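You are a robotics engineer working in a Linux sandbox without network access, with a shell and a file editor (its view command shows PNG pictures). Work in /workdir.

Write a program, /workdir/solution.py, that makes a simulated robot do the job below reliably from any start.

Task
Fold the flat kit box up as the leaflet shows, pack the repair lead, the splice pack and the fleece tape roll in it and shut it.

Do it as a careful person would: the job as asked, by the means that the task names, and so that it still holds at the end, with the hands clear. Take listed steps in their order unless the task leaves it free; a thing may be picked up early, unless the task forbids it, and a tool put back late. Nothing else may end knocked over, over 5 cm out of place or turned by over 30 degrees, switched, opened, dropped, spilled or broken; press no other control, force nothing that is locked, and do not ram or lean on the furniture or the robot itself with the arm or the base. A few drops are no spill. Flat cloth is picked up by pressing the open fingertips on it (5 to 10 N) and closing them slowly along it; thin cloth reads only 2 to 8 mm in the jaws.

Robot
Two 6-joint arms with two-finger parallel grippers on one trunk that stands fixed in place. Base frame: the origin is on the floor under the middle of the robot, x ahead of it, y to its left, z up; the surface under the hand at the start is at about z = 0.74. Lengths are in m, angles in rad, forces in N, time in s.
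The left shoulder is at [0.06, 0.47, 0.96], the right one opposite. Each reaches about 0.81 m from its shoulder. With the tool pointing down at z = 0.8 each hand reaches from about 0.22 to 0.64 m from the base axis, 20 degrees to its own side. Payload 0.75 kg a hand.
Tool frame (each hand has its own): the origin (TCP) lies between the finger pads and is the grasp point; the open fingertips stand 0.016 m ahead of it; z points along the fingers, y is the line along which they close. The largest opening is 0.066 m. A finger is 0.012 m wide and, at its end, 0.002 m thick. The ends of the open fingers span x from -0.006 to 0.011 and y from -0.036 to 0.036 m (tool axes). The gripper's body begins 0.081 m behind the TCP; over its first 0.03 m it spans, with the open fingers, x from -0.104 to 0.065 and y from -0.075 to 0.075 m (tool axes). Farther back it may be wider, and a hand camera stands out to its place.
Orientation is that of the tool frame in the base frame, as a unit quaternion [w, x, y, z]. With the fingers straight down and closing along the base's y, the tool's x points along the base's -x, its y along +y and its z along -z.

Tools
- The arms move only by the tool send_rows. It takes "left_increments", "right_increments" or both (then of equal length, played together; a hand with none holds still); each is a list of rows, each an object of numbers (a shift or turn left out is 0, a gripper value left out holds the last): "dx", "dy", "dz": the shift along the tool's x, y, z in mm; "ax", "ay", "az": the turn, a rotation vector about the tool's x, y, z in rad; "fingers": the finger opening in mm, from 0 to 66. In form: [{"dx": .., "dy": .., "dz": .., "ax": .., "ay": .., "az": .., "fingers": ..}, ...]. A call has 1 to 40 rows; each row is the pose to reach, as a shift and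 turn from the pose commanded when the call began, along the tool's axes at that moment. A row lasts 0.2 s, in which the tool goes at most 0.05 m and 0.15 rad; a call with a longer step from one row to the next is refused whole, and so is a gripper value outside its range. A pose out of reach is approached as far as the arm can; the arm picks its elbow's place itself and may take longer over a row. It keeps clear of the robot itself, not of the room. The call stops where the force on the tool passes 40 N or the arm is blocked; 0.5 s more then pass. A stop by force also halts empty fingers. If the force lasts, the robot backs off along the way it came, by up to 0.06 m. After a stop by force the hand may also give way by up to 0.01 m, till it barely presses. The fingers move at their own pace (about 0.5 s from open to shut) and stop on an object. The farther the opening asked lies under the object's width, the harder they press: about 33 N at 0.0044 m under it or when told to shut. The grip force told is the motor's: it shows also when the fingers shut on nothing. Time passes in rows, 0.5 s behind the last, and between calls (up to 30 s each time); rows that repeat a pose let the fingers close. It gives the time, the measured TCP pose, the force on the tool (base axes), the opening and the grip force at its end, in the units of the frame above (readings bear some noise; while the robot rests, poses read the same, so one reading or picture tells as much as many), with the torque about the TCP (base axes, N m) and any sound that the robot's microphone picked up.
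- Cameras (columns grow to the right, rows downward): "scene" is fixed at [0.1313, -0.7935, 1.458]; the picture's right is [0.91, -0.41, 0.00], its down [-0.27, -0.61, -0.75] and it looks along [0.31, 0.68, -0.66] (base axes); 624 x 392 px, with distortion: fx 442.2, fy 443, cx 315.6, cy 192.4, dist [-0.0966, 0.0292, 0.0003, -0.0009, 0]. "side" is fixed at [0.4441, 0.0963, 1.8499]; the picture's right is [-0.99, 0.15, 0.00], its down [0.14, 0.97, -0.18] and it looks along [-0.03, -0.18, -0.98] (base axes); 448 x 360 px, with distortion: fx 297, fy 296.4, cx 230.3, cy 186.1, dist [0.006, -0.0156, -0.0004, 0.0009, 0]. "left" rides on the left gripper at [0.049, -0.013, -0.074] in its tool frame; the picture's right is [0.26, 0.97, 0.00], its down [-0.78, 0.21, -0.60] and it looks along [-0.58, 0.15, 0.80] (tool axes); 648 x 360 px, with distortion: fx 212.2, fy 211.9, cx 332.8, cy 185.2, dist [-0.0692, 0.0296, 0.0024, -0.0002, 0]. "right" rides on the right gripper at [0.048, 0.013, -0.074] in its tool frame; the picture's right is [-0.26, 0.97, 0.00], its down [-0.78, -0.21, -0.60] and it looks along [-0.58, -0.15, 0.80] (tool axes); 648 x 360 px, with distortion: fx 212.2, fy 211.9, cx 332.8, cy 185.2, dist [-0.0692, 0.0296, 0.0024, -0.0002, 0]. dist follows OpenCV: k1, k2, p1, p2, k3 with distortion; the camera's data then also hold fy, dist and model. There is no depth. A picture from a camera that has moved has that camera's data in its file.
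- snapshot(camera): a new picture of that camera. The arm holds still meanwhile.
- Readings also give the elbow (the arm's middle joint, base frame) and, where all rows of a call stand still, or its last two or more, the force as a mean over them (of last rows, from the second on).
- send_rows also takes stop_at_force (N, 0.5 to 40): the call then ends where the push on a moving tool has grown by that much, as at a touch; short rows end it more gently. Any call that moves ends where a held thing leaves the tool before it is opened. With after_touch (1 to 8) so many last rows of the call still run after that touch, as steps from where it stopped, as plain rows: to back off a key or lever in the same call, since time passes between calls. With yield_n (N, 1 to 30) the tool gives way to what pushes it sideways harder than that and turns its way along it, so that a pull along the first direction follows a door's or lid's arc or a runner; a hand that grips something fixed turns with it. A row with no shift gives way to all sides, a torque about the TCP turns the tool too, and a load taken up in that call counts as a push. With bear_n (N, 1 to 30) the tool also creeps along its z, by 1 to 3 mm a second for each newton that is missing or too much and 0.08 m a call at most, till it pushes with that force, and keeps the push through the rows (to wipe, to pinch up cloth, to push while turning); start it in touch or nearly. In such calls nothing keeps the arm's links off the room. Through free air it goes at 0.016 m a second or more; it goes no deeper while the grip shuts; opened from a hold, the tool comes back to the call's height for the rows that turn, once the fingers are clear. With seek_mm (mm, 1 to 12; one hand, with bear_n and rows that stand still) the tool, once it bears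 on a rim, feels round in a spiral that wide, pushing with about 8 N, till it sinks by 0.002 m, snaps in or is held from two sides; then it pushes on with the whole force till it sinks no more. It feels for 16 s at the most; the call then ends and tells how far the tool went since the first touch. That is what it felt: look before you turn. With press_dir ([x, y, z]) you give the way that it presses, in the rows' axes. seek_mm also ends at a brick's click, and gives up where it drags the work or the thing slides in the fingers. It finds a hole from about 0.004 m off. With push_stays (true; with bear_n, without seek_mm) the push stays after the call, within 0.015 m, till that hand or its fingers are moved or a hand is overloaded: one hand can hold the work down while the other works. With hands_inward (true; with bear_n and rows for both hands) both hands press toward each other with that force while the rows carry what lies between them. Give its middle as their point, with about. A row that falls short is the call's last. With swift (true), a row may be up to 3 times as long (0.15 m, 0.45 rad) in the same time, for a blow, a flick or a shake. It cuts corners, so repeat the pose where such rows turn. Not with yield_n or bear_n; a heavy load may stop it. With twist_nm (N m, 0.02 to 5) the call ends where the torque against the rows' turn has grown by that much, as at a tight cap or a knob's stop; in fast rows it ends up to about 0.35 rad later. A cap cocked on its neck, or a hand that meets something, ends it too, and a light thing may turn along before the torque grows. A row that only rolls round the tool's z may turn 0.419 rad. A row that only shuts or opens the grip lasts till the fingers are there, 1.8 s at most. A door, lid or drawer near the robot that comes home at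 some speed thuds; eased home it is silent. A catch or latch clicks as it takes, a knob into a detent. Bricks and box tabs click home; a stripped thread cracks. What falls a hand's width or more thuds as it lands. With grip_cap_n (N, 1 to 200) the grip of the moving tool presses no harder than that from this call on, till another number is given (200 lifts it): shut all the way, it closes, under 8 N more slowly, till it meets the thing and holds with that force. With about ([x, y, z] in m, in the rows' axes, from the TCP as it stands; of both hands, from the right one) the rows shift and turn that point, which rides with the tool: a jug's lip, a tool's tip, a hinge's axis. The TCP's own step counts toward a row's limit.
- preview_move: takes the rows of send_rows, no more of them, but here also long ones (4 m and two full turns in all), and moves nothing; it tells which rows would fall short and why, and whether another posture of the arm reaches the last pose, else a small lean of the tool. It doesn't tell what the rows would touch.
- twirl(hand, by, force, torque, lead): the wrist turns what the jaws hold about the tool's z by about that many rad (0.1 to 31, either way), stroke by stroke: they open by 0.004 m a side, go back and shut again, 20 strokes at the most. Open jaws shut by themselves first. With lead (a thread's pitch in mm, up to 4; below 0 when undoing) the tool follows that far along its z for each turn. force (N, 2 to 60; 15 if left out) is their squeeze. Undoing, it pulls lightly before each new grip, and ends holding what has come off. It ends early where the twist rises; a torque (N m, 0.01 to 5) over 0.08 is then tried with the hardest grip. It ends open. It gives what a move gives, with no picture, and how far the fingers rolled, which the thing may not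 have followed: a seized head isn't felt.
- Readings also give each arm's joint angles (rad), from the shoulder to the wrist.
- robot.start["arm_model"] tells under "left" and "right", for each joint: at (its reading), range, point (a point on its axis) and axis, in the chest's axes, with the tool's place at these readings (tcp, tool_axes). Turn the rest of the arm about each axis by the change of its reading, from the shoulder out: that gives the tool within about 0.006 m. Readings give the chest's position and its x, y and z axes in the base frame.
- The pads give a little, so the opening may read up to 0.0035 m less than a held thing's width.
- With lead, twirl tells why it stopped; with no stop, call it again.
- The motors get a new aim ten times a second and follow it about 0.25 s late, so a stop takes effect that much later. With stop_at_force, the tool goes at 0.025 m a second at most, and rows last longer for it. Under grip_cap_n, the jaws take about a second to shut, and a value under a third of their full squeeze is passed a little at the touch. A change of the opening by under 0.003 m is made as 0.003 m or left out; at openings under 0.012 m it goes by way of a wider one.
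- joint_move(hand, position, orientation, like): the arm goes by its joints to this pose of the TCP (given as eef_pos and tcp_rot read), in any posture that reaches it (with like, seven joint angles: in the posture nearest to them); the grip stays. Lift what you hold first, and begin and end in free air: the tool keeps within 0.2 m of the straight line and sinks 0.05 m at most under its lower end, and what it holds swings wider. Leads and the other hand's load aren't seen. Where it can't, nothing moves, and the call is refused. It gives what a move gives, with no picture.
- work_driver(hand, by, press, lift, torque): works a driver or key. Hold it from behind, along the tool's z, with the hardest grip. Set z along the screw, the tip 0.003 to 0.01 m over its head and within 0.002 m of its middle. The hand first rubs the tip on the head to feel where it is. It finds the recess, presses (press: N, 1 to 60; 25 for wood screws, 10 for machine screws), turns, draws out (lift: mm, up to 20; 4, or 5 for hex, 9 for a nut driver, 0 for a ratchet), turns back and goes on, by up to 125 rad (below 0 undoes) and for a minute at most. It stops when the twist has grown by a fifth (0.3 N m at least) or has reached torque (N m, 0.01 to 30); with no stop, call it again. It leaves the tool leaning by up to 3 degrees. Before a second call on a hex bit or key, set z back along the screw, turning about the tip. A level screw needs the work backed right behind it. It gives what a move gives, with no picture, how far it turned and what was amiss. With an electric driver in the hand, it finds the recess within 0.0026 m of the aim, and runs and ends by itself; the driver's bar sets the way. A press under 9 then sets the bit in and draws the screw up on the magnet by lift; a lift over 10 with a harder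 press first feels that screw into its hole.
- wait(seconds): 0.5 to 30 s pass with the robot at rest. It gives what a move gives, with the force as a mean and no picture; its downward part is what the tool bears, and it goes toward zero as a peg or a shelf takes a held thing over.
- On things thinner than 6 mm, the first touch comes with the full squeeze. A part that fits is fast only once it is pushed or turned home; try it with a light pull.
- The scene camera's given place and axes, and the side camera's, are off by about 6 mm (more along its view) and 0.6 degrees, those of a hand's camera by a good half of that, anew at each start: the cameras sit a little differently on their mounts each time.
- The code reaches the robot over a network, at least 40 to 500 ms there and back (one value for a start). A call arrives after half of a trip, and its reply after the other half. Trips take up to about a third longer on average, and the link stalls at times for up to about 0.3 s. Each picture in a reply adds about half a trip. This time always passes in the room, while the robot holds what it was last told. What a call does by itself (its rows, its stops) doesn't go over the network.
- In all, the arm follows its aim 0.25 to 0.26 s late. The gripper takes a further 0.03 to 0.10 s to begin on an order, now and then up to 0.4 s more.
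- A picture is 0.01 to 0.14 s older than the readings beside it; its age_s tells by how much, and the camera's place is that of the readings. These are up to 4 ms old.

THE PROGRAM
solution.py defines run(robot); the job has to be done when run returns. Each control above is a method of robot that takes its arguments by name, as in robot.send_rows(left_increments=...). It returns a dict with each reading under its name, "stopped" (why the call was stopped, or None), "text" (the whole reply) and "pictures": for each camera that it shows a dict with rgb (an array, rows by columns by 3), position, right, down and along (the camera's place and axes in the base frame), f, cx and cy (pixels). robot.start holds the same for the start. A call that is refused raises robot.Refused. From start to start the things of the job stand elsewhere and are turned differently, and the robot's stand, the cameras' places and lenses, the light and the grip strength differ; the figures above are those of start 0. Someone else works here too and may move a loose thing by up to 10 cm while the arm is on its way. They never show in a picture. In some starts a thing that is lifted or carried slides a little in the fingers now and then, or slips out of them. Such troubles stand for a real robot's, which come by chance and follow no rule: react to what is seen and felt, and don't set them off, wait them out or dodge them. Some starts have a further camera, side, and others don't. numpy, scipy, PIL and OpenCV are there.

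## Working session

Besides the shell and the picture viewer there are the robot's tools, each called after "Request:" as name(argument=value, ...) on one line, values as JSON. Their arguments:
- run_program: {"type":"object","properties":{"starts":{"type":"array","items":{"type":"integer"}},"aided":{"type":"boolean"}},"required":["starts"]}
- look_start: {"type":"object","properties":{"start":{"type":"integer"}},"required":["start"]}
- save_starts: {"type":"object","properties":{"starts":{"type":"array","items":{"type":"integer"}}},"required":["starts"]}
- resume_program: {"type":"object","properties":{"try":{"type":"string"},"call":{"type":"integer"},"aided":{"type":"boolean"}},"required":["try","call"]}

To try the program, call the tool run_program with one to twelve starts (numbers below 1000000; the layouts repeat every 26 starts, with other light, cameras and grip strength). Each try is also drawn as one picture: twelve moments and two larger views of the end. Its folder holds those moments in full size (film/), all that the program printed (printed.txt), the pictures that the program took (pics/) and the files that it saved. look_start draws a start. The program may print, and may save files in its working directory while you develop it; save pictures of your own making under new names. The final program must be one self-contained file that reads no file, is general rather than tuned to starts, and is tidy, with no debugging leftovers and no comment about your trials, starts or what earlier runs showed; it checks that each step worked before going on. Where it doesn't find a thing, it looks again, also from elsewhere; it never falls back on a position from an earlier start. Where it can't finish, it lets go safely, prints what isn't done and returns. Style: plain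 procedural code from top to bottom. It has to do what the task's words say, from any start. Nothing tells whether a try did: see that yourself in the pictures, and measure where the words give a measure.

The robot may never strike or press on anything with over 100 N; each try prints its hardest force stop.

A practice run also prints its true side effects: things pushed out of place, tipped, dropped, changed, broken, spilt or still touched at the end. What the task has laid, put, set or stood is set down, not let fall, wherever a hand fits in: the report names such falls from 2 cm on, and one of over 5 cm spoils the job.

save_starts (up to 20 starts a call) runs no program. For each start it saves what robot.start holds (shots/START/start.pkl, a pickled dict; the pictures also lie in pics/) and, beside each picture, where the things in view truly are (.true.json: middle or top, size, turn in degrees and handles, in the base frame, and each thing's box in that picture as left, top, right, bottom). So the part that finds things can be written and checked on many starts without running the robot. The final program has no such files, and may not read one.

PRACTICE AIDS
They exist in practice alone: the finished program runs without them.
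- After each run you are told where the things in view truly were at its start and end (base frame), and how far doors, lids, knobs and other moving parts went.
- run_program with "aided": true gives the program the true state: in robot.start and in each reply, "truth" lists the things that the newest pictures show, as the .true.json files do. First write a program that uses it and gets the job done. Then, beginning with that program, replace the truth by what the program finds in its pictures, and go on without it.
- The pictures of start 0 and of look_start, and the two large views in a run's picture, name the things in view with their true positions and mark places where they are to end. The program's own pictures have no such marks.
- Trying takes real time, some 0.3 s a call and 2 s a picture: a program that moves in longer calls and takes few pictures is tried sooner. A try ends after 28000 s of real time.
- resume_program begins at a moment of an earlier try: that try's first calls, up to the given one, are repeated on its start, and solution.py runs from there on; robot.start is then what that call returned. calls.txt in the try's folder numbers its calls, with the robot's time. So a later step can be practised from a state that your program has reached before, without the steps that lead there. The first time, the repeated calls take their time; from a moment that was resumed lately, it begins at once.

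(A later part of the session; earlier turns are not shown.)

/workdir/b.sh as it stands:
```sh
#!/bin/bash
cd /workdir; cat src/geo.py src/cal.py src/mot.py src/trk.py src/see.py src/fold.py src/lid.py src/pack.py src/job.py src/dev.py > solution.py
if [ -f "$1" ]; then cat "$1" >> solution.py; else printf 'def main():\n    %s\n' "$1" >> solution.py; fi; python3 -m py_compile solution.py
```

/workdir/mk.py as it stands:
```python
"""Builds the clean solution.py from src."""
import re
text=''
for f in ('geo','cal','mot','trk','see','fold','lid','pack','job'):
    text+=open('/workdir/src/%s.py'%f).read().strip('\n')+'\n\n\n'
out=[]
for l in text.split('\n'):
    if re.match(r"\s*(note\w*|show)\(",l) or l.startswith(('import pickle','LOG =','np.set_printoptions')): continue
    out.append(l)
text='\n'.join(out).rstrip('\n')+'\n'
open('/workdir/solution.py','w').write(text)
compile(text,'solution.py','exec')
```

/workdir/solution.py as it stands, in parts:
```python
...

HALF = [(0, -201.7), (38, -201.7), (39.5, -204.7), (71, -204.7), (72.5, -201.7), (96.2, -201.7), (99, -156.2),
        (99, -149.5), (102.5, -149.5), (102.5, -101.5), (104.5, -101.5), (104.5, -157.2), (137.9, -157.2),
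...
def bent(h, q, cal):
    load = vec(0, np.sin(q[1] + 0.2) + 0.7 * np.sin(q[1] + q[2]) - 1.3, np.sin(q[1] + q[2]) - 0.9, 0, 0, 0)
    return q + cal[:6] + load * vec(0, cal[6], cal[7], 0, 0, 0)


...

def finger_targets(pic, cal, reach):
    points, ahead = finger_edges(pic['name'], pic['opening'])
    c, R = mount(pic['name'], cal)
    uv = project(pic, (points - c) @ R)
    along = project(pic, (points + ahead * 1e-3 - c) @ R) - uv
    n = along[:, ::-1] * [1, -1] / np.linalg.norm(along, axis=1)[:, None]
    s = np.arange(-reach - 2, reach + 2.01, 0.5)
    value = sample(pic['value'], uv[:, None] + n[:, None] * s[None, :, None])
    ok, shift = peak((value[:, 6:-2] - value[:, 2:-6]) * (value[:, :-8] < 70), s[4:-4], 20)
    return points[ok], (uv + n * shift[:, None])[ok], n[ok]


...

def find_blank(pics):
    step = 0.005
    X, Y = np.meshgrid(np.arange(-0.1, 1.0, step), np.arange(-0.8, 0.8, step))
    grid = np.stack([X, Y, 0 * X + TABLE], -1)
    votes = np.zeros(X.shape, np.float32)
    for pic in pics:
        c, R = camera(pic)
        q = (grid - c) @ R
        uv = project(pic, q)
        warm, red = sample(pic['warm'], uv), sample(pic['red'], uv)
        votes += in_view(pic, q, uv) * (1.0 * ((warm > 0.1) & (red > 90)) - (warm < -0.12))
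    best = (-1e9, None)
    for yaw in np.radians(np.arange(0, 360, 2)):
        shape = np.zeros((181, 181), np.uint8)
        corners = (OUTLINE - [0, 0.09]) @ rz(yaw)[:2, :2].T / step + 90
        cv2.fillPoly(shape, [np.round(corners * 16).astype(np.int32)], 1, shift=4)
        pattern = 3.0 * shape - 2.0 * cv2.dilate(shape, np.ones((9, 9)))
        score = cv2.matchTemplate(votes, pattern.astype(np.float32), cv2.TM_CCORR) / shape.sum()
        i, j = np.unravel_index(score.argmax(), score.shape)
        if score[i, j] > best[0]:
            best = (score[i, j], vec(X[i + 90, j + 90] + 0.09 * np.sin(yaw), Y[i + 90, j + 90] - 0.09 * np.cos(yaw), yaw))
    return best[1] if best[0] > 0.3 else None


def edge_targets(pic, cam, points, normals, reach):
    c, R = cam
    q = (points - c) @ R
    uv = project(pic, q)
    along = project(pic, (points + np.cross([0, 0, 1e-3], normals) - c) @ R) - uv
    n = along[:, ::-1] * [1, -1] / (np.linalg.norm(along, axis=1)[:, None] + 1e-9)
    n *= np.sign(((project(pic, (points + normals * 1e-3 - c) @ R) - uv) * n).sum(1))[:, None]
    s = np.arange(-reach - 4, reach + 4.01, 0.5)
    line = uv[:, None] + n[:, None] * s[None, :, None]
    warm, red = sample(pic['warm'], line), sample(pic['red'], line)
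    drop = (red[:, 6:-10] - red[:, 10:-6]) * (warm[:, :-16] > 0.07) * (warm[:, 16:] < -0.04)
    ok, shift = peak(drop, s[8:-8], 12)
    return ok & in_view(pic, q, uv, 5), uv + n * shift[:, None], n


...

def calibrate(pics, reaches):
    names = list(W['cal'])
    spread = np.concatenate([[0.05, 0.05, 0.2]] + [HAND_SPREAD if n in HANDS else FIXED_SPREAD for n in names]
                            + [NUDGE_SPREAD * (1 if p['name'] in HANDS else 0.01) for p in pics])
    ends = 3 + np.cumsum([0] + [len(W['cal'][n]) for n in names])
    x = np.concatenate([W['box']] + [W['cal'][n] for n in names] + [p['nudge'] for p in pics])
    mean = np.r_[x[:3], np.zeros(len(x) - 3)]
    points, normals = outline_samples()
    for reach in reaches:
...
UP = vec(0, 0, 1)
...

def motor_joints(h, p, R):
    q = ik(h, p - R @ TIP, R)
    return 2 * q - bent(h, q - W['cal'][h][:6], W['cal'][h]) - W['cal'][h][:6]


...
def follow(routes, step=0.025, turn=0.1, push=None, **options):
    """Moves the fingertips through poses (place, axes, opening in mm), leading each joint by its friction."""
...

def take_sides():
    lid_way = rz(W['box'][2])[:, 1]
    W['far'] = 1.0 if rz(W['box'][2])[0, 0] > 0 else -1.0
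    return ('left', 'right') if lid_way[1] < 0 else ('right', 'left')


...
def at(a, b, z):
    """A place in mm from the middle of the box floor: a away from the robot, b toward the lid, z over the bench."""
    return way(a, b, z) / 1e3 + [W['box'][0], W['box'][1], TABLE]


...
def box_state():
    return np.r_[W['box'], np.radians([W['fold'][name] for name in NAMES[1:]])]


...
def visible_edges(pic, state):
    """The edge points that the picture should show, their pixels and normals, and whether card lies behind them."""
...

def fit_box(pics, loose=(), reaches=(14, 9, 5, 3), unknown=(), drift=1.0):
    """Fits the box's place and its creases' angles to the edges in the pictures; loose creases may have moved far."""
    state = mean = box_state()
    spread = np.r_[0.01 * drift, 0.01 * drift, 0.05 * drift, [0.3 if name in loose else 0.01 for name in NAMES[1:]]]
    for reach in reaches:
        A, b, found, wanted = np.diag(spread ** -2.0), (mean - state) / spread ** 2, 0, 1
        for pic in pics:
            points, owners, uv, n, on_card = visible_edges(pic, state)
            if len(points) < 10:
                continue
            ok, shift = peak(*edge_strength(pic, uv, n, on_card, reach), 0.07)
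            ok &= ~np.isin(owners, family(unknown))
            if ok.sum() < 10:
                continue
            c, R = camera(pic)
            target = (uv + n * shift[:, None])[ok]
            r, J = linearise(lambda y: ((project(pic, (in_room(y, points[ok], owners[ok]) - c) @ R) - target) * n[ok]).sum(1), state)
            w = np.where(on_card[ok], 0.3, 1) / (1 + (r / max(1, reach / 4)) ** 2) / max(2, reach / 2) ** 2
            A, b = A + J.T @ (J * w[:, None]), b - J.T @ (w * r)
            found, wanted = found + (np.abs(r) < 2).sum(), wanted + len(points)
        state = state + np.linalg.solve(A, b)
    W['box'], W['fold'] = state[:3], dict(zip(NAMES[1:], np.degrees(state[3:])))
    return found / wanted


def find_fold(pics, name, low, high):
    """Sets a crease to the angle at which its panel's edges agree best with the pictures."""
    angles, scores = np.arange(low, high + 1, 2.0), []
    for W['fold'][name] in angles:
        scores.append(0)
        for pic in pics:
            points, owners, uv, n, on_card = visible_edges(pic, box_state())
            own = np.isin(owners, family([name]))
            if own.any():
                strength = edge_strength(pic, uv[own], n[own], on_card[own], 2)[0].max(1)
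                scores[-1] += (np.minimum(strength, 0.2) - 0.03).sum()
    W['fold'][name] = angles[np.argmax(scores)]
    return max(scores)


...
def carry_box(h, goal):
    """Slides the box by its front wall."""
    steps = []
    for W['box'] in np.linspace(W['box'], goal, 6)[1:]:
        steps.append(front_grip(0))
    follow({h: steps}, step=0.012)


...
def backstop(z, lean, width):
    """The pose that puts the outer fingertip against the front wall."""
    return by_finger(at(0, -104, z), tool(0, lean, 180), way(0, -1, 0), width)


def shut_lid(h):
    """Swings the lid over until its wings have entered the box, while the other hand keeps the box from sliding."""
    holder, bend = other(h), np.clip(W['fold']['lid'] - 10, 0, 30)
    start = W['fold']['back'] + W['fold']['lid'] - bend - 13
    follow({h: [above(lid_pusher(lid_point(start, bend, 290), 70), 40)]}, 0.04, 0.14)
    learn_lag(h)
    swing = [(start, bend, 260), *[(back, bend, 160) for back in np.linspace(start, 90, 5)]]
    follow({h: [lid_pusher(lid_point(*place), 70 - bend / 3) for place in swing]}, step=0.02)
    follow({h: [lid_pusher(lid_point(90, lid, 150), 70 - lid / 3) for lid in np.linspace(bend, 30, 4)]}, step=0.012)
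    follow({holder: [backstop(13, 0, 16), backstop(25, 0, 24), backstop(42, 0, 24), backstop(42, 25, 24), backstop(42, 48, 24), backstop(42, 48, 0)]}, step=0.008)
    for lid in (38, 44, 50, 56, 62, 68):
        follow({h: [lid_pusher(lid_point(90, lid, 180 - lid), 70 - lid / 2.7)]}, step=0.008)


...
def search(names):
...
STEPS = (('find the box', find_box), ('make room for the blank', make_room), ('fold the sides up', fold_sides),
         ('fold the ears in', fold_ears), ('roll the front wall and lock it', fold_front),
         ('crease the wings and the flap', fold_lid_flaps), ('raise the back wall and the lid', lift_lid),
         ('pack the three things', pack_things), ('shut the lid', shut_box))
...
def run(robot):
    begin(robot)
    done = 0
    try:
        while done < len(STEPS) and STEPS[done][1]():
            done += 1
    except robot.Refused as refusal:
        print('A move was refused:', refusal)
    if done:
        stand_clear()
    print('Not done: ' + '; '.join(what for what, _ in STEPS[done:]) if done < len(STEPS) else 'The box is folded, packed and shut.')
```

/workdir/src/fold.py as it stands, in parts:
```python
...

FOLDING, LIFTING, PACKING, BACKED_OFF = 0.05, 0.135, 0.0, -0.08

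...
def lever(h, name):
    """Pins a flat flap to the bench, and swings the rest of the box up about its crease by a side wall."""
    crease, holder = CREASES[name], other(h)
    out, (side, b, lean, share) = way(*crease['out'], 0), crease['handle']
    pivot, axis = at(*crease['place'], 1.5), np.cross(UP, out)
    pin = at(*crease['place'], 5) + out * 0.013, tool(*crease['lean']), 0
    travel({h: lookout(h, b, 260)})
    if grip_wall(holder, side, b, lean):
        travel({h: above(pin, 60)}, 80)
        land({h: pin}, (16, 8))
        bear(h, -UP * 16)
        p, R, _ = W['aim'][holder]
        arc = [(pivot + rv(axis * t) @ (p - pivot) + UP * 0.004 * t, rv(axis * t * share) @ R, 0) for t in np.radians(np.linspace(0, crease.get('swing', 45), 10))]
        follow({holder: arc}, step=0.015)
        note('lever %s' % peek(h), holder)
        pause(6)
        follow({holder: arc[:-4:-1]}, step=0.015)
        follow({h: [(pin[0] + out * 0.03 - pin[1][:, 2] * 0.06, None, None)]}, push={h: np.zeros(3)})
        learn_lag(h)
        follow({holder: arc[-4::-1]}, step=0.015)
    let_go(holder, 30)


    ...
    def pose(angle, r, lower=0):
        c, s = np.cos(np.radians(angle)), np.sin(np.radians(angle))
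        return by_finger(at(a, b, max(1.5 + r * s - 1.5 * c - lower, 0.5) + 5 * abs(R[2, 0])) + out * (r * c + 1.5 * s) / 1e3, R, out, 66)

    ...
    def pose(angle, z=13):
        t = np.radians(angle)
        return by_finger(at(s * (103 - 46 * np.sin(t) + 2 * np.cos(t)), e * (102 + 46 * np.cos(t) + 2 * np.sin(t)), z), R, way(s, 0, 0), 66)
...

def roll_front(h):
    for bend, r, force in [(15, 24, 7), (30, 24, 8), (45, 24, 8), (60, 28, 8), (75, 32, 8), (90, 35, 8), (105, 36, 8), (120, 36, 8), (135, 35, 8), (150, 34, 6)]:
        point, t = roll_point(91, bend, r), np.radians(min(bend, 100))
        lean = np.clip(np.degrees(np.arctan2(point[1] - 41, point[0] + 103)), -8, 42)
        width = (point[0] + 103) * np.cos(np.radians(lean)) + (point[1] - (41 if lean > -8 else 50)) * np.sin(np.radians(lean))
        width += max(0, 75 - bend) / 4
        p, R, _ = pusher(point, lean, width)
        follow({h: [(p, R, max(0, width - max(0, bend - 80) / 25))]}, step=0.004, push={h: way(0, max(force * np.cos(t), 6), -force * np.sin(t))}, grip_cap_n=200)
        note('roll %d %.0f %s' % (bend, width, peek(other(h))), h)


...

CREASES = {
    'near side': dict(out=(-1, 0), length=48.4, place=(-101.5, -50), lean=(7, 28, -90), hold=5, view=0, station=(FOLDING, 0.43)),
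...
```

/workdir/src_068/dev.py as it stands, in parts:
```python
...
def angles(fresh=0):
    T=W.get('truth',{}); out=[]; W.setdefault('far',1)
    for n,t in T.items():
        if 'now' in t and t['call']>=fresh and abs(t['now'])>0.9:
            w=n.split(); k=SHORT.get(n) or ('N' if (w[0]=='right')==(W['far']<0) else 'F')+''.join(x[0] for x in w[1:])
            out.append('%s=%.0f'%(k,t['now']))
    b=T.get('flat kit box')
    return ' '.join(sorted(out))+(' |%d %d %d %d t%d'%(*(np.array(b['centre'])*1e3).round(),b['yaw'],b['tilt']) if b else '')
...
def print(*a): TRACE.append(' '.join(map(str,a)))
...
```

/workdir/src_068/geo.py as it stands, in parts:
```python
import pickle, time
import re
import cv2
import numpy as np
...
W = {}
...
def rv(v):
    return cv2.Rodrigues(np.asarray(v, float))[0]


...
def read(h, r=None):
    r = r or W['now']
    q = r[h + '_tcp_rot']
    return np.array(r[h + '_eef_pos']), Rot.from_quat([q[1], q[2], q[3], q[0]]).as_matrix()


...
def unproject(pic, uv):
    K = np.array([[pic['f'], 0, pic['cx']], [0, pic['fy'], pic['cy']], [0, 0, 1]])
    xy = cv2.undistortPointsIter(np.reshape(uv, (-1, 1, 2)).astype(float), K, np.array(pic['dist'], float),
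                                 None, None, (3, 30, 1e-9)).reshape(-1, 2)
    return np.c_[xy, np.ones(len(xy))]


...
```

```bash
cd /workdir && grep -n "drift\|unproject" src/{geo,cal,mot,trk,see,fold,lid,pack,job,dev}.py | cut -c1-140; python3 - <<'E'
import re
def sub(f,a,b):
    f='src/%s.py'%f; s=open(f).read(); assert s.count(a)==1,(f,a,s.count(a)); open(f,'w').write(s.replace(a,b))
def doc(f,name,text):
    f='src/%s.py'%f; s=open(f).read()
    m=re.search(r'^def %s\(.*\):\n'%name,s,re.M); assert m,name
    assert not s[m.end():].lstrip().startswith('"""'),name
    open(f,'w').write(s[:m.end()]+'    """%s"""\n'%text+s[m.end():])
s=open('src/geo.py').read()
m=re.search(r'def unproject.*?\n\n\n',s,re.S)
open('src/geo.py','w').write(s.replace(m[0],''))
open('src/dev.py','a').write('\n'+m[0])
for f in ('cal','mot','dev'):
    s=open('src/%s.py'%f).read()
    s=re.sub(r'\bbent\((h|name), ?','bent(',s); open('src/%s.py'%f,'w').write(s)
sub('geo','import pickle, time\nimport re\n','"""Folds the flat kit box, packs the repair lead, the splice pack and the fleece tape roll in it, and shuts it."""\nimport pickle, time\nimport re\n\n')
sub('geo','W = {}\n','# All that is known so far: readings, calibration, the hands\' aims, the box and its creases, the things.\nW = {}\n')
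doc('geo','rv','The rotation matrix of a rotation vector.')
doc('geo','fk',"The tool's place and axes at these joint angles.")
doc('geo','ik','The joint angles that give the tool this place and these axes.')
doc('geo','stretch','How far the wrist lies from the shoulder.')
doc('geo','project',"The pixels of points given in the camera's axes.")
sub('cal','HALF = [','# Half the outline of the flat blank, in mm from the middle of its floor; the lid lies toward +y.\nHALF = [')
doc('cal','prepare',"A picture with its camera's told pose and the colour measures that the finders use.")
doc('cal','bent','The true joint angles, with their offsets and the sag under the arm\'s weight.')
doc('cal','mount',"A hand camera's place and axes in its tool frame.")
doc('cal','camera',"A picture's calibrated camera place and axes in the base frame.")
doc('cal','finger_targets',"Points on the fingers' edges, and where a hand's picture shows them.")
doc('cal','peak','For each row, whether it has a clear peak, and where along s.')
doc('cal','placed','Points of something that lies on the bench at (x, y, yaw), in the base frame.')
doc('cal','find_blank',"The pose (x, y, yaw) at which the blank's outline covers the most card, or None.")
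doc('cal','edge_targets',"Where a picture shows the blank's edge, within reach pixels of these points.")
doc('cal','calibrate',"Fits the blank's pose, the joints' offsets and the cameras' mounts to the edges of blank and fingers.")
doc('mot','aim','Tool axes with this z, and x as near this one as can be.')
doc('mot','tip','Where the fingertips truly are, and their axes.')
doc('mot','motor_joints','The joint readings at which the fingertips truly have this pose.')
doc('mot','take_sides',"The hand at the box's front and the hand at its lid.")
doc('mot','way',"A direction given in the box's axes.")
doc('mot','local','The place of a point in the terms of at().')
doc('mot','bear','Presses with this force where the hand is.')
sub('trk',"unknown=(), drift=1.0):","unknown=()):")
sub('trk',"np.r_[0.01 * drift, 0.01 * drift, 0.05 * drift, [","np.r_[0.01, 0.01, 0.05, [")
sub('trk',"""    for W['fold'][name] in angles:
""","""    for angle in angles:
        W['fold'][name] = angle
""")
sub('trk',"""            points, owners, uv, n, on_card = visible_edges(pic, box_state())""","""            _, owners, uv, n, on_card = visible_edges(pic, box_state())""")
sub('lid',"""    for W['box'] in np.linspace(W['box'], goal, 6)[1:]:
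""","""    for pose in np.linspace(W['box'], goal, 6)[1:]:
        W['box'] = pose
""")
sub('fold',"""        arc = [(pivot + rv(axis * t) @ (p - pivot) + UP * 0.004 * t, rv(axis * t * share) @ R, 0) for t in np.radians(np.linspace(0, crease.get('swing', 45), 10))]
""","""        arc = [(pivot + rv(axis * t) @ (p - pivot) + UP * 0.004 * t, rv(axis * t * share) @ R, 0)
               for t in np.radians(np.linspace(0, crease.get('swing', 45), 10))]
""")
sub('fold',"""(90, 35, 8), (105, 36, 8),""","""(90, 35, 8),
                           (105, 36, 8),""")
sub('fold',"""max(0, bend - 80) / 25))]}, step=0.004, push=""","""max(0, bend - 80) / 25))]}, step=0.004,
               push=""")
doc('fold','roll_front',"Rolls the inner wall over the ears and down into the box, with the other finger outside the front wall.")
s=open('src/fold.py').read()
s=s[:s.index('CREASES = {')]+'''# For each flap: the way it lies, its length and a place on its crease (mm), the lean of the hand that sweeps it, where the
# card is held down and looked at, the box's station meanwhile, and the grip on a side wall by which it is levered.
CREASES = {
    'near side': dict(out=(-1, 0), length=48.4, place=(-101.5, -50), lean=(7, 28, -90), hold=5, view=0,
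                      station=(FOLDING, 0.43)),
    'far side': dict(out=(1, 0), length=48.4, place=(101.5, -50), lean=(-7, 28, -90), hold=5, view=0,
                     station=(FOLDING, 0.40), handle=(-1, 45, 30, 1)),
    'near wing': dict(out=(-1, 0), length=40.3, place=(-97, 250), lean=(7, -28, 90), hold=195, view=190,
                      station=(LIFTING, 0.435), handle=(1, -50, 0, 1)),
    'far wing': dict(out=(1, 0), length=40.3, place=(97, 250), lean=(-7, -28, 90), hold=195, view=190,
                     station=(LIFTING, 0.40), handle=(-1, -10, 15, 1)),
    'flap': dict(out=(0, 1), length=42, place=(0, 342.7), lean=(0, -18, 180), hold=215, view=240,
                 station=(LIFTING, 0.40), handle=(-1, 25, 30, 0.6), swing=40)}
'''
open('src/fold.py','w').write(s)
sub('fold',"FOLDING, LIFTING,","# The box's stations, in m from the robot's middle toward the hand at its front.\nFOLDING, LIFTING,")
sub('lid',"""    follow({holder: [backstop(13, 0, 16), backstop(25, 0, 24), backstop(42, 0, 24), backstop(42, 25, 24), backstop(42, 48, 24), backstop(42, 48, 0)]}, step=0.008)
""","""    stops = ((13, 0, 16), (25, 0, 24), (42, 0, 24), (42, 25, 24), (42, 48, 24), (42, 48, 0))
    follow({holder: [backstop(*stop) for stop in stops]}, step=0.008)
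""")
sub('job',"""    print('Not done: ' + '; '.join(what for what, _ in STEPS[done:]) if done < len(STEPS) else 'The box is folded, packed and shut.')""",
"""    if done < len(STEPS):
        print('Not done: ' + '; '.join(what for what, _ in STEPS[done:]))
    else:
        print('The box is folded, packed and shut.')""")
E
python3 mk.py; grep -n "bent(" solution.py src/dev.py; grep -n "ndi\." solution.py | head -3; awk 'length>150' solution.py | wc -l; diff <(git -C . status 2>/dev/null | head -0) /dev/null; python3 -c "import solution"
```

```text
src/geo.py:90:def unproject(pic, uv):
src/trk.py:139:def fit_box(pics, loose=(), reaches=(14, 9, 5, 3), unknown=(), drift=1.0):
src/trk.py:142:    spread = np.r_[0.01 * drift, 0.01 * drift, 0.05 * drift, [0.3 if name in loose else 0.01 for name in NAMES[1:]]]
solution.py:156:def bent(q, cal):
solution.py:174:        (p, R), (c, M) = fk(name, bent(pic['q'], cal)), mount(name, cal)
solution.py:352:    p, R = fk(h, bent(read_joints(h), W['cal'][h]))
solution.py:359:    return 2 * q - bent(q - W['cal'][h][:6], W['cal'][h]) - W['cal'][h][:6]
src/dev.py:84:    def real(h,p,R): return fk(h,bent(ik(h,p,R),W['cal'][h]))
0
```

```bash
cd /workdir && sed -i '/^from scipy import ndimage as ndi$/d' src/geo.py && python3 mk.py && python3 - <<'E'
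import ast,builtins
src=open('/workdir/solution.py').read(); t=ast.parse(src)
defined=set(dir(builtins))
for n in ast.walk(t):
    if isinstance(n,ast.FunctionDef): defined.add(n.name)
    if isinstance(n,ast.arg): defined.add(n.arg)
    if isinstance(n,ast.Name) and isinstance(n.ctx,ast.Store): defined.add(n.id)
    if isinstance(n,ast.alias): defined.add(n.asname or n.name)
    if isinstance(n,ast.ExceptHandler): defined.add(n.name)
print({n.id for n in ast.walk(t) if isinstance(n,ast.Name)}-defined)
E
sed -n 1,16p solution.py; cp solution.py clean_074.py; rm -rf src_074; cp -r src src_074
```

```text
set()
"""Folds the flat kit box, packs the repair lead, the splice pack and the fleece tape roll in it, and shuts it."""
import re

import cv2
import numpy as np
from scipy.spatial.transform import Rotation as Rot

HANDS = ('left', 'right')
SIGN = {'left': -1.0, 'right': 1.0}
SHOULDER = {'left': np.array([0.06, 0.47, 0.96]), 'right': np.array([0.06, -0.47, 0.96])}
TABLE = 0.74
CARD = 0.003
# All that is known so far: readings, calibration, the hands' aims, the box and its creases, the things.
W = {}
```

Request:
run_program(starts=[113,114,115,116,117,118,119,120,121,122])

```text
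start 113: the program ran to its end; ended at 1058 s after 651 calls; force stops 3, the hardest at 40 N; side effects: none; picture: runs/074_start113/film.png
truly, at the start (base frame, m): flat kit box middle [0.404, 0.144, 0.741], turned -176.0 degrees; repair lead middle [0.404, 0.47, 0.75], turned 87.0 degrees; flat kit box inside top [0.404, 0.142, 0.743], turned -176.0 degrees; splice pack middle [0.727, 0.319, 0.751], turned -109.0 degrees; fleece tape roll middle [0.558, -0.323, 0.749], turned -8.0 degrees; flat kit box right lid wing middle [0.306, -0.113, 0.741], turned to 0.0 degrees (shut 90.0, open 0.0); flat kit box right back ear middle [0.288, 0.01, 0.741], turned to 0.0 degrees (shut 90.0, open 0.0); flat kit box lid middle [0.421, -0.102, 0.741], turned to 0.0 degrees (shut 90.0, open 0.0); flat kit box back wall middle [0.413, 0.018, 0.741], turned to -0.0 degrees (shut 90.0, open 0.0); flat kit box front wall middle [0.395, 0.269, 0.741], turned to -0.0 degrees (shut 90.0, open 0.0); flat kit box wall top middle [0.393, 0.297, 0.741], turned to -0.0 degrees (shut 90.0, open 0.0); flat kit box inner wall middle [0.391, 0.323, 0.741], turned to 0.0 degrees (shut 90.0, open 0.0); flat kit box lid flap middle [0.429, -0.218, 0.741], turned to 0.0 degrees (shut 90.0, open 0.0); flat kit box left lid wing middle [0.537, -0.097, 0.741], turned to 0.0 degrees (shut 90.0, open 0.0); flat kit box right side middle [0.278, 0.135, 0.741], turned to 0.0 degrees (shut 90.0, open 0.0); flat kit box right front ear middle [0.27, 0.262, 0.741], turned to -0.0 degrees (shut 90.0, open 0.0)
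truly, at the end (base frame, m): flat kit box middle [0.4, 0.0, 0.741], turned 179.0 degrees; repair lead middle [0.36, -0.007, 0.753], turned -90.0 degrees; splice pack middle [0.441, 0.033, 0.754], turned 89.0 degrees; fleece tape roll middle [0.439, -0.049, 0.752], turned 59.0 degrees; flat kit box wall top middle [0.402, 0.099, 0.79], turned to 82.3 degrees (shut 90.0, open 0.0); flat kit box front wall middle [0.402, 0.102, 0.766], turned to 89.5 degrees (shut 90.0, open 0.0); flat kit box back wall middle [0.399, -0.102, 0.766], turned to 87.5 degrees (shut 90.0, open 0.0); flat kit box inner wall middle [0.402, 0.095, 0.767], turned to 96.7 degrees (shut 90.0, open 0.0); flat kit box left front ear middle [0.475, 0.097, 0.766], turned to 89.6 degrees (shut 90.0, open 0.0); flat kit box left back ear middle [0.473, -0.1, 0.766], turned to 89.4 degrees (shut 90.0, open 0.0); flat kit box lid flap middle [0.402, 0.09, 0.763], turned to 85.3 degrees (shut 90.0, open 0.0); flat kit box right front ear middle [0.33, 0.1, 0.766], turned to 89.6 degrees (shut 90.0, open 0.0); flat kit box right back ear middle [0.324, -0.097, 0.766], turned to 89.4 degrees (shut 90.0, open 0.0); harness clip middle [0.779, -0.496, 0.752], turned -20.0 degrees
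truly, parts that move: flat kit box right lid wing turns from 90 (shut) to 0 (open) degrees: 0 at the start, 0 to 155.5 on the way, 92.3 at the end; flat kit box right back ear turns from 90 (shut) to 0 (open) degrees: 0 at the start, -4.5 to 151.5 on the way, 89.4 at the end; flat kit box lid turns from 90 (shut) to 0 (open) degrees: 0 at the start, -7.7 to 94.5 on the way, 94.4 at the end; flat kit box back wall turns from 90 (shut) to 0 (open) degrees: -0 at the start, -13.7 to 90.5 on the way, 87.5 at the end; flat kit box front wall turns from 90 (shut) to 0 (open) degrees: -0 at the start, -0 to 90.6 on the way, 89.5 at the end; flat kit box wall top turns from 90 (shut) to 0 (open) degrees: -0 at the start, -0 to 98.2 on the way, 82.3 at the end; flat kit box inner wall turns from 90 (shut) to 0 (open) degrees: 0 at the start, 0 to 109.3 on the way, 96.7 at the end; flat kit box lid flap turns from 90 (shut) to 0 (open) degrees: 0 at the start, 0 to 108 on the way, 85.3 at the end
The box is folded, packed and shut.

start 114: the program ran to its end; ended at 998 s after 620 calls; force stops 0; side effects: none; picture: runs/074_start114/film.png
truly, at the start (base frame, m): flat kit box middle [0.495, -0.048, 0.741], turned 5.0 degrees; repair lead middle [0.441, 0.443, 0.75], turned -164.0 degrees; flat kit box inside top [0.495, -0.046, 0.743], turned 5.0 degrees; splice pack middle [0.644, 0.406, 0.751], turned 166.0 degrees; fleece tape roll middle [0.535, -0.428, 0.749], turned -154.0 degrees; flat kit box left side middle [0.37, -0.058, 0.741], turned to 0.0 degrees (shut 90.0, open 0.0); flat kit box left front ear middle [0.38, -0.185, 0.741], turned to -0.0 degrees (shut 90.0, open 0.0); flat kit box left back ear middle [0.36, 0.067,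 0.741], turned to 0.0 degrees (shut 90.0, open 0.0); flat kit box left lid wing middle [0.36, 0.192, 0.741], turned to 0.0 degrees (shut 90.0, open 0.0); flat kit box front wall middle [0.505, -0.173, 0.741], turned to -0.0 degrees (shut 90.0, open 0.0); flat kit box wall top middle [0.507, -0.201, 0.741], turned to -0.0 degrees (shut 90.0, open 0.0); flat kit box inner wall middle [0.509, -0.227, 0.741], turned to 0.0 degrees (shut 90.0, open 0.0); flat kit box back wall middle [0.485, 0.077, 0.741], turned to -0.0 degrees (shut 90.0, open 0.0); flat kit box lid middle [0.476, 0.198, 0.741], turned to 0.0 degrees (shut 90.0, open 0.0); flat kit box lid flap middle [0.467, 0.313, 0.741], turned to 0.0 degrees (shut 90.0, open 0.0); flat kit box right side middle [0.62, -0.038, 0.741], turned to 0.0 degrees (shut 90.0, open 0.0)
truly, at the end (base frame, m): flat kit box middle [0.41, -0.002, 0.741], turned 0.0 degrees; repair lead middle [0.368, 0.005, 0.753], turned 90.0 degrees; flat kit box inside top [0.41, 0.0, 0.743], turned 0.0 degrees; splice pack middle [0.448, 0.037, 0.754], turned -88.0 degrees; fleece tape roll middle [0.45, -0.047, 0.752], turned -68.0 degrees; flat kit box wall top middle [0.41, -0.1, 0.79], turned to 82.0 degrees (shut 90.0, open 0.0); flat kit box front wall middle [0.41, -0.104, 0.766], turned to 89.5 degrees (shut 90.0, open 0.0); flat kit box back wall middle [0.409, 0.101, 0.766], turned to 87.5 degrees (shut 90.0, open 0.0); flat kit box inner wall middle [0.41, -0.097, 0.767], turned to 97.1 degrees (shut 90.0, open 0.0); flat kit box right front ear middle [0.483, -0.1, 0.766], turned to 89.6 degrees (shut 90.0, open 0.0); flat kit box right back ear middle [0.484, 0.097, 0.766], turned to 89.4 degrees (shut 90.0, open 0.0);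 flat kit box left front ear middle [0.338, -0.101, 0.766], turned to 89.6 degrees (shut 90.0, open 0.0); flat kit box lid flap middle [0.41, -0.092, 0.763], turned to 85.3 degrees (shut 90.0, open 0.0); flat kit box left back ear middle [0.334, 0.096, 0.766], turned to 89.4 degrees (shut 90.0, open 0.0)
truly, parts that move: flat kit box left side turns from 90 (shut) to 0 (open) degrees: 0 at the start, 0 to 142.9 on the way, 89.7 at the end; flat kit box left front ear turns from 90 (shut) to 0 (open) degrees: -0 at the start, -18.9 to 141.3 on the way, 89.6 at the end; flat kit box left back ear turns from 90 (shut) to 0 (open) degrees: 0 at the start, -18.8 to 153.2 on the way, 89.4 at the end; flat kit box left lid wing turns from 90 (shut) to 0 (open) degrees: 0 at the start, 0 to 157.1 on the way, 93.1 at the end; flat kit box front wall turns from 90 (shut) to 0 (open) degrees: -0 at the start, -0.1 to 90.8 on the way, 89.5 at the end; flat kit box wall top turns from 90 (shut) to 0 (open) degrees: -0 at the start, -0 to 98.3 on the way, 82 at the end; flat kit box inner wall turns from 90 (shut) to 0 (open) degrees: 0 at the start, 0 to 110.6 on the way, 97.1 at the end; flat kit box back wall turns from 90 (shut) to 0 (open) degrees: -0 at the start, -13.3 to 90.5 on the way, 87.5 at the end
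The box is folded, packed and shut.

start 115: the program ran to its end; ended at 1057 s after 653 calls; force stops 0; side effects: none; picture: runs/074_start115/film.png
truly, at the start (base frame, m): flat kit box middle [0.445, 0.111, 0.741], turned 161.0 degrees; repair lead middle [0.361, 0.432, 0.75], turned -170.0 degrees; flat kit box inside top [0.445, 0.109, 0.743], turned 161.0 degrees; splice pack middle [0.651, 0.46, 0.751], turned 76.0 degrees; fleece tape roll middle [0.471, -0.293, 0.749], turned 35.0 degrees; flat kit box right front ear middle [0.367, 0.272, 0.741], turned to -0.0 degrees (shut 90.0, open 0.0); flat kit box inner wall middle [0.503, 0.281, 0.741], turned to 0.0 degrees (shut 90.0, open 0.0); flat kit box wall top middle [0.494, 0.256, 0.741], turned to -0.0 degrees (shut 90.0, open 0.0); flat kit box front wall middle [0.485, 0.23, 0.741], turned to -0.0 degrees (shut 90.0, open 0.0); flat kit box right lid wing middle [0.255, -0.088, 0.741], turned to 0.0 degrees (shut 90.0, open 0.0); flat kit box right back ear middle [0.286, 0.033, 0.741], turned to 0.0 degrees (shut 90.0, open 0.0); flat kit box lid middle [0.366, -0.122, 0.741], turned to 0.0 degrees (shut 90.0, open 0.0); flat kit box back wall middle [0.405, -0.008, 0.741], turned to -0.0 degrees (shut 90.0, open 0.0); flat kit box right side middle [0.326, 0.151, 0.741], turned to 0.0 degrees (shut 90.0, open 0.0); flat kit box left front ear middle [0.605, 0.191, 0.741], turned to -0.0 degrees (shut 90.0, open 0.0); flat kit box lid flap middle [0.329, -0.232, 0.741], turned to 0.0 degrees (shut 90.0, open 0.0)
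truly, at the end (base frame, m): flat kit box middle [0.399, 0.004, 0.741], turned 179.0 degrees; repair lead middle [0.355, -0.002, 0.753], turned 89.0 degrees; flat kit box inside top [0.399, 0.003, 0.743], turned 179.0 degrees; splice pack middle [0.437, 0.037, 0.754], turned -89.0 degrees; fleece tape roll middle [0.435, -0.046, 0.752], turned 93.0 degrees; flat kit box wall top middle [0.4, 0.103, 0.79], turned to 82.1 degrees (shut 90.0, open 0.0); flat kit box front wall middle [0.4, 0.106, 0.766], turned to 89.5 degrees (shut 90.0, open 0.0); flat kit box inner wall middle [0.4, 0.099, 0.767], turned to 97.0 degrees (shut 90.0, open 0.0); flat kit box left front ear middle [0.472, 0.102, 0.766], turned to 89.6 degrees (shut 90.0, open 0.0); flat kit box back wall middle [0.398, -0.098, 0.766], turned to 87.6 degrees (shut 90.0, open 0.0); flat kit box lid flap middle [0.4, 0.095, 0.763], turned to 85.4 degrees (shut 90.0, open 0.0); flat kit box right front ear middle [0.328, 0.104, 0.765], turned to 89.6 degrees (shut 90.0, open 0.0); flat kit box left back ear middle [0.472, -0.095, 0.766], turned to 89.4 degrees (shut 90.0, open 0.0); flat kit box right back ear middle [0.323, -0.093, 0.765], turned to 89.5 degrees (shut 90.0, open 0.0); harness clip middle [0.779, -0.496, 0.752], turned -20.0 degrees
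truly, parts that move: flat kit box right front ear turns from 90 (shut) to 0 (open) degrees: -0 at the start, -21.9 to 133.7 on the way, 89.6 at the end; flat kit box inner wall turns from 90 (shut) to 0 (open) degrees: 0 at the start, 0 to 109.3 on the way, 97 at the end; flat kit box wall top turns from 90 (shut) to 0 (open) degrees: -0 at the start, -0 to 98 on the way, 82.1 at the end; flat kit box front wall turns from 90 (shut) to 0 (open) degrees: -0 at the start, -0.1 to 90.7 on the way, 89.5 at the end; flat kit box right lid wing turns from 90 (shut) to 0 (open) degrees: 0 at the start, 0 to 157.9 on the way, 93.8 at the end; flat kit box right back ear turns from 90 (shut) to 0 (open) degrees: 0 at the start, -21.8 to 151.7 on the way, 89.5 at the end; flat kit box lid turns from 90 (shut) to 0 (open) degrees: 0 at the start, -7.5 to 94.4 on the way, 94.4 at the end; flat kit box back wall turns from 90 (shut) to 0 (open) degrees: -0 at the start, -12.8 to 90.5 on the way, 87.6 at the end
The box is folded, packed and shut.

start 116: the program ran to its end; ended at 1096 s after 612 calls; force stops 1, the hardest at 40 N; side effects: none; picture: runs/074_start116/film.png
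truly, at the start (base frame, m): flat kit box middle [0.403, 0.143, 0.741], turned 159.0 degrees; repair lead middle [0.589, 0.449, 0.75], turned 13.0 degrees; flat kit box inside top [0.403, 0.141, 0.743], turned 159.0 degrees; splice pack middle [0.329, 0.453, 0.751], turned 126.0 degrees; fleece tape roll middle [0.473, -0.42, 0.749], turned 28.0 degrees; flat kit box back wall middle [0.357, 0.026, 0.741], turned to -0.0 degrees (shut 90.0, open 0.0); flat kit box right front ear middle [0.332, 0.307, 0.741], turned to -0.0 degrees (shut 90.0, open 0.0); flat kit box lid middle [0.314, -0.087, 0.741], turned to 0.0 degrees (shut 90.0, open 0.0); flat kit box front wall middle [0.449, 0.26, 0.741], turned to -0.0 degrees (shut 90.0, open 0.0); flat kit box wall top middle [0.459, 0.286, 0.741], turned to -0.0 degrees (shut 90.0, open 0.0); flat kit box left back ear middle [0.475, -0.019, 0.741], turned to 0.0 degrees (shut 90.0, open 0.0); flat kit box right side middle [0.286, 0.188, 0.741], turned to 0.0 degrees (shut 90.0, open 0.0); flat kit box inner wall middle [0.468, 0.311, 0.741], turned to 0.0 degrees (shut 90.0, open 0.0); flat kit box left lid wing middle [0.421, -0.132, 0.741], turned to 0.0 degrees (shut 90.0, open 0.0); flat kit box right back ear middle [0.241, 0.072, 0.741], turned to 0.0 degrees (shut 90.0, open 0.0); flat kit box right lid wing middle [0.205, -0.048, 0.741], turned to 0.0 degrees (shut 90.0, open 0.0)
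truly, at the end (base frame, m): flat kit box middle [0.406, 0.011, 0.741], turned -179.0 degrees; repair lead middle [0.362, 0.001, 0.753], turned -89.0 degrees; flat kit box inside top [0.406, 0.009, 0.743], turned -179.0 degrees; splice pack middle [0.445, 0.049, 0.754], turned 91.0 degrees; fleece tape roll middle [0.449, -0.046, 0.752], turned 112.0 degrees; flat kit box wall top middle [0.405, 0.109, 0.79], turned to 81.4 degrees (shut 90.0, open 0.0); flat kit box front wall middle [0.405, 0.113, 0.766], turned to 89.5 degrees (shut 90.0, open 0.0); flat kit box inner wall middle [0.405, 0.106, 0.767], turned to 97.7 degrees (shut 90.0, open 0.0); flat kit box left front ear middle [0.477, 0.11, 0.766], turned to 89.6 degrees (shut 90.0, open 0.0); flat kit box back wall middle [0.407, -0.092, 0.766], turned to 87.6 degrees (shut 90.0, open 0.0); flat kit box lid flap middle [0.405, 0.101, 0.763], turned to 85.4 degrees (shut 90.0, open 0.0); flat kit box right front ear middle [0.333, 0.109, 0.765], turned to 89.6 degrees (shut 90.0, open 0.0); flat kit box right back ear middle [0.332, -0.088, 0.765], turned to 89.4 degrees (shut 90.0, open 0.0); harness clip middle [0.779, -0.446, 0.752], turned -20.0 degrees
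truly, parts that move: flat kit box back wall turns from 90 (shut) to 0 (open) degrees: -0 at the start, -12 to 90.5 on the way, 87.6 at the end; flat kit box right front ear turns from 90 (shut) to 0 (open) degrees: -0 at the start, -29.6 to 138.2 on the way, 89.6 at the end; flat kit box lid turns from 90 (shut) to 0 (open) degrees: 0 at the start, -9.4 to 94.4 on the way, 94.4 at the end; flat kit box front wall turns from 90 (shut) to 0 (open) degrees: -0 at the start, -0 to 90.6 on the way, 89.5 at the end; flat kit box wall top turns from 90 (shut) to 0 (open) degrees: -0 at the start, -0 to 98.3 on the way, 81.4 at the end; flat kit box left back ear turns from 90 (shut) to 0 (open) degrees: 0 at the start, -41 to 156.7 on the way, 89.5 at the end; flat kit box right side turns from 90 (shut) to 0 (open) degrees: 0 at the start, 0 to 147.1 on the way, 90.1 at the end; flat kit box inner wall turns from 90 (shut) to 0 (open) degrees: 0 at the start, 0 to 110.9 on the way, 97.7 at the end
The box is folded, packed and shut.

start 117: the program ran to its end; ended at 1066 s after 645 calls; force stops 0; side effects: none; picture: runs/074_start117/film.png
truly, at the start (base frame, m): flat kit box middle [0.489, 0.015, 0.741], turned 175.0 degrees; repair lead middle [0.644, 0.325, 0.75], turned -1.0 degrees; flat kit box inside top [0.489, 0.013, 0.743], turned 175.0 degrees; splice pack middle [0.448, 0.341, 0.751], turned 167.0 degrees; fleece tape roll middle [0.561, -0.529, 0.749], turned -141.0 degrees; flat kit box right front ear middle [0.375, 0.152, 0.741], turned to -0.0 degrees (shut 90.0, open 0.0); flat kit box inner wall middle [0.504, 0.194, 0.741], turned to 0.0 degrees (shut 90.0, open 0.0); flat kit box wall top middle [0.502, 0.167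, 0.741], turned to -0.0 degrees (shut 90.0, open 0.0); flat kit box right back ear middle [0.354, -0.1, 0.741], turned to 0.0 degrees (shut 90.0, open 0.0); flat kit box front wall middle [0.5, 0.14, 0.741], turned to -0.0 degrees (shut 90.0, open 0.0); flat kit box right side middle [0.364, 0.025, 0.741], turned to 0.0 degrees (shut 90.0, open 0.0); flat kit box right lid wing middle [0.354, -0.225, 0.741], turned to 0.0 degrees (shut 90.0, open 0.0); flat kit box back wall middle [0.479, -0.111, 0.741], turned to -0.0 degrees (shut 90.0, open 0.0); flat kit box lid middle [0.469, -0.231, 0.741], turned to 0.0 degrees (shut 90.0, open 0.0); flat kit box left front ear middle [0.625, 0.131, 0.741], turned to -0.0 degrees (shut 90.0, open 0.0); flat kit box left back ear middle [0.604, -0.12, 0.741], turned to 0.0 degrees (shut 90.0, open 0.0)
truly, at the end (base frame, m): flat kit box middle [0.402, 0.009, 0.741], turned 180.0 degrees; repair lead middle [0.358, 0.006, 0.753], turned -91.0 degrees; splice pack middle [0.437, 0.044, 0.754], turned 89.0 degrees; fleece tape roll middle [0.44, -0.046, 0.752], turned -44.0 degrees; flat kit box wall top middle [0.402, 0.108, 0.79], turned to 81.7 degrees (shut 90.0, open 0.0); flat kit box front wall middle [0.402, 0.111, 0.766], turned to 89.5 degrees (shut 90.0, open 0.0); flat kit box back wall middle [0.401, -0.093, 0.766], turned to 87.5 degrees (shut 90.0, open 0.0); flat kit box inner wall middle [0.402, 0.104, 0.767], turned to 97.4 degrees (shut 90.0, open 0.0); flat kit box left front ear middle [0.475, 0.107, 0.766], turned to 89.6 degrees (shut 90.0, open 0.0); flat kit box lid flap middle [0.402, 0.1, 0.763], turned to 85.3 degrees (shut 90.0, open 0.0); flat kit box left back ear middle [0.476, -0.09, 0.766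], turned to 89.4 degrees (shut 90.0, open 0.0); flat kit box right back ear middle [0.327, -0.089, 0.765], turned to 89.4 degrees (shut 90.0, open 0.0)
truly, parts that move: flat kit box right front ear turns from 90 (shut) to 0 (open) degrees: -0 at the start, -26 to 140.4 on the way, 89.6 at the end; flat kit box inner wall turns from 90 (shut) to 0 (open) degrees: 0 at the start, 0 to 109.4 on the way, 97.4 at the end; flat kit box wall top turns from 90 (shut) to 0 (open) degrees: -0 at the start, -0.2 to 98.2 on the way, 81.7 at the end; flat kit box right back ear turns from 90 (shut) to 0 (open) degrees: 0 at the start, -26 to 153 on the way, 89.4 at the end; flat kit box front wall turns from 90 (shut) to 0 (open) degrees: -0 at the start, -0.1 to 90.7 on the way, 89.5 at the end; flat kit box right side turns from 90 (shut) to 0 (open) degrees: 0 at the start, 0 to 145.5 on the way, 90.3 at the end; flat kit box right lid wing turns from 90 (shut) to 0 (open) degrees: 0 at the start, -0.1 to 154.4 on the way, 91.6 at the end; flat kit box back wall turns from 90 (shut) to 0 (open) degrees: -0 at the start, -13.7 to 90.5 on the way, 87.5 at the end
The box is folded, packed and shut.

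start 118: the program ran to its end; ended at 158 s after 119 calls; force stops 0; side effects: none; picture: runs/074_start118/film.png
truly, at the start (base frame, m): flat kit box middle [0.488, 0.023, 0.741], turned 166.0 degrees; repair lead middle [0.338, 0.304, 0.75], turned 79.0 degrees; flat kit box inside top [0.488, 0.021, 0.743], turned 166.0 degrees; splice pack middle [0.618, 0.282, 0.751], turned -45.0 degrees; fleece tape roll middle [0.571, -0.482, 0.749], turned 54.0 degrees; flat kit box right front ear middle [0.397, 0.177, 0.741], turned to -0.0 degrees (shut 90.0, open 0.0); flat kit box right side middle [0.366, 0.053, 0.741], turned to 0.0 degrees (shut 90.0, open 0.0); flat kit box wall top middle [0.525, 0.171, 0.741], turned to -0.0 degrees (shut 90.0, open 0.0); flat kit box front wall middle [0.519, 0.145, 0.741], turned to -0.0 degrees (shut 90.0, open 0.0); flat kit box inner wall middle [0.532, 0.198, 0.741], turned to 0.0 degrees (shut 90.0, open 0.0); flat kit box right lid wing middle [0.315, -0.191, 0.741], turned to 0.0 degrees (shut 90.0, open 0.0); flat kit box right back ear middle [0.336, -0.068, 0.741], turned to 0.0 degrees (shut 90.0, open 0.0); flat kit box lid middle [0.429, -0.216, 0.741], turned to 0.0 degrees (shut 90.0, open 0.0); flat kit box back wall middle [0.458, -0.099, 0.741], turned to -0.0 degrees (shut 90.0, open 0.0); flat kit box lid flap middle [0.401, -0.329, 0.741], turned to 0.0 degrees (shut 90.0, open 0.0); flat kit box left front ear middle [0.641, 0.116, 0.741], turned to -0.0 degrees (shut 90.0, open 0.0)
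truly, at the end (base frame, m): flat kit box middle [0.442, 0.039, 0.742], turned 179.0 degrees; repair lead middle [0.377, 0.373, 0.75], turned -1.0 degrees; flat kit box inside top [0.442, 0.037, 0.743], turned 179.0 degrees; splice pack middle [0.592, 0.371, 0.751], turned 1.0 degrees; fleece tape roll middle [0.571, -0.482, 0.749], turned 54.0 degrees; flat kit box lid flap middle [0.434, -0.323, 0.742], turned to 0.1 degrees (shut 90.0, open 0.0); flat kit box inner wall middle [0.446, 0.219, 0.742], turned to 0.0 degrees (shut 90.0, open 0.0); flat kit box lid middle [0.437, -0.207, 0.741], turned to 0.0 degrees (shut 90.0, open 0.0); flat kit box wall top middle [0.446, 0.192, 0.742], turned to 0.2 degrees (shut 90.0, open 0.0); flat kit box right lid wing middle [0.321, -0.208, 0.742], turned to 0.1 degrees (shut 90.0, open 0.0); flat kit box front wall middle [0.445, 0.165, 0.742], turned to -0.1 degrees (shut 90.0, open 0.0); flat kit box left lid wing middle [0.553, -0.213, 0.742], turned to 0.1 degrees (shut 90.0, open 0.0); flat kit box right front ear middle [0.32, 0.169, 0.742], turned to 0.0 degrees (shut 90.0, open 0.0); flat kit box left front ear middle [0.571, 0.164, 0.742], turned to 0.0 degrees (shut 90.0, open 0.0); flat kit box back wall middle [0.439, -0.087, 0.742], turned to -0.0 degrees (shut 90.0, open 0.0); flat kit box right back ear middle [0.314, -0.083, 0.742], turned to 0.0 degrees (shut 90.0, open 0.0)
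truly, parts that move: flat kit box right front ear turns from 90 (shut) to 0 (open) degrees: -0 at the start, -0 to 0.1 on the way, 0 at the end; flat kit box right side turns from 90 (shut) to 0 (open) degrees: 0 at the start, 0 to 0 on the way, 0 at the end; flat kit box wall top turns from 90 (shut) to 0 (open) degrees: -0 at the start, -0 to 0.3 on the way, 0.2 at the end; flat kit box front wall turns from 90 (shut) to 0 (open) degrees: -0 at the start, -0.1 to -0 on the way, -0.1 at the end; flat kit box inner wall turns from 90 (shut) to 0 (open) degrees: 0 at the start, 0 to 0 on the way, 0 at the end; flat kit box right lid wing turns from 90 (shut) to 0 (open) degrees: 0 at the start, 0 to 0.1 on the way, 0.1 at the end; flat kit box right back ear turns from 90 (shut) to 0 (open) degrees: 0 at the start, 0 to 0 on the way, 0 at the end; flat kit box lid turns from 90 (shut) to 0 (open) degrees: 0 at the start, 0 to 0 on the way, 0 at the end
Not done: make room for the blank; fold the sides up; fold the ears in; roll the front wall and lock it; crease the wings and the flap; raise the back wall and the lid; pack the three things; shut the lid

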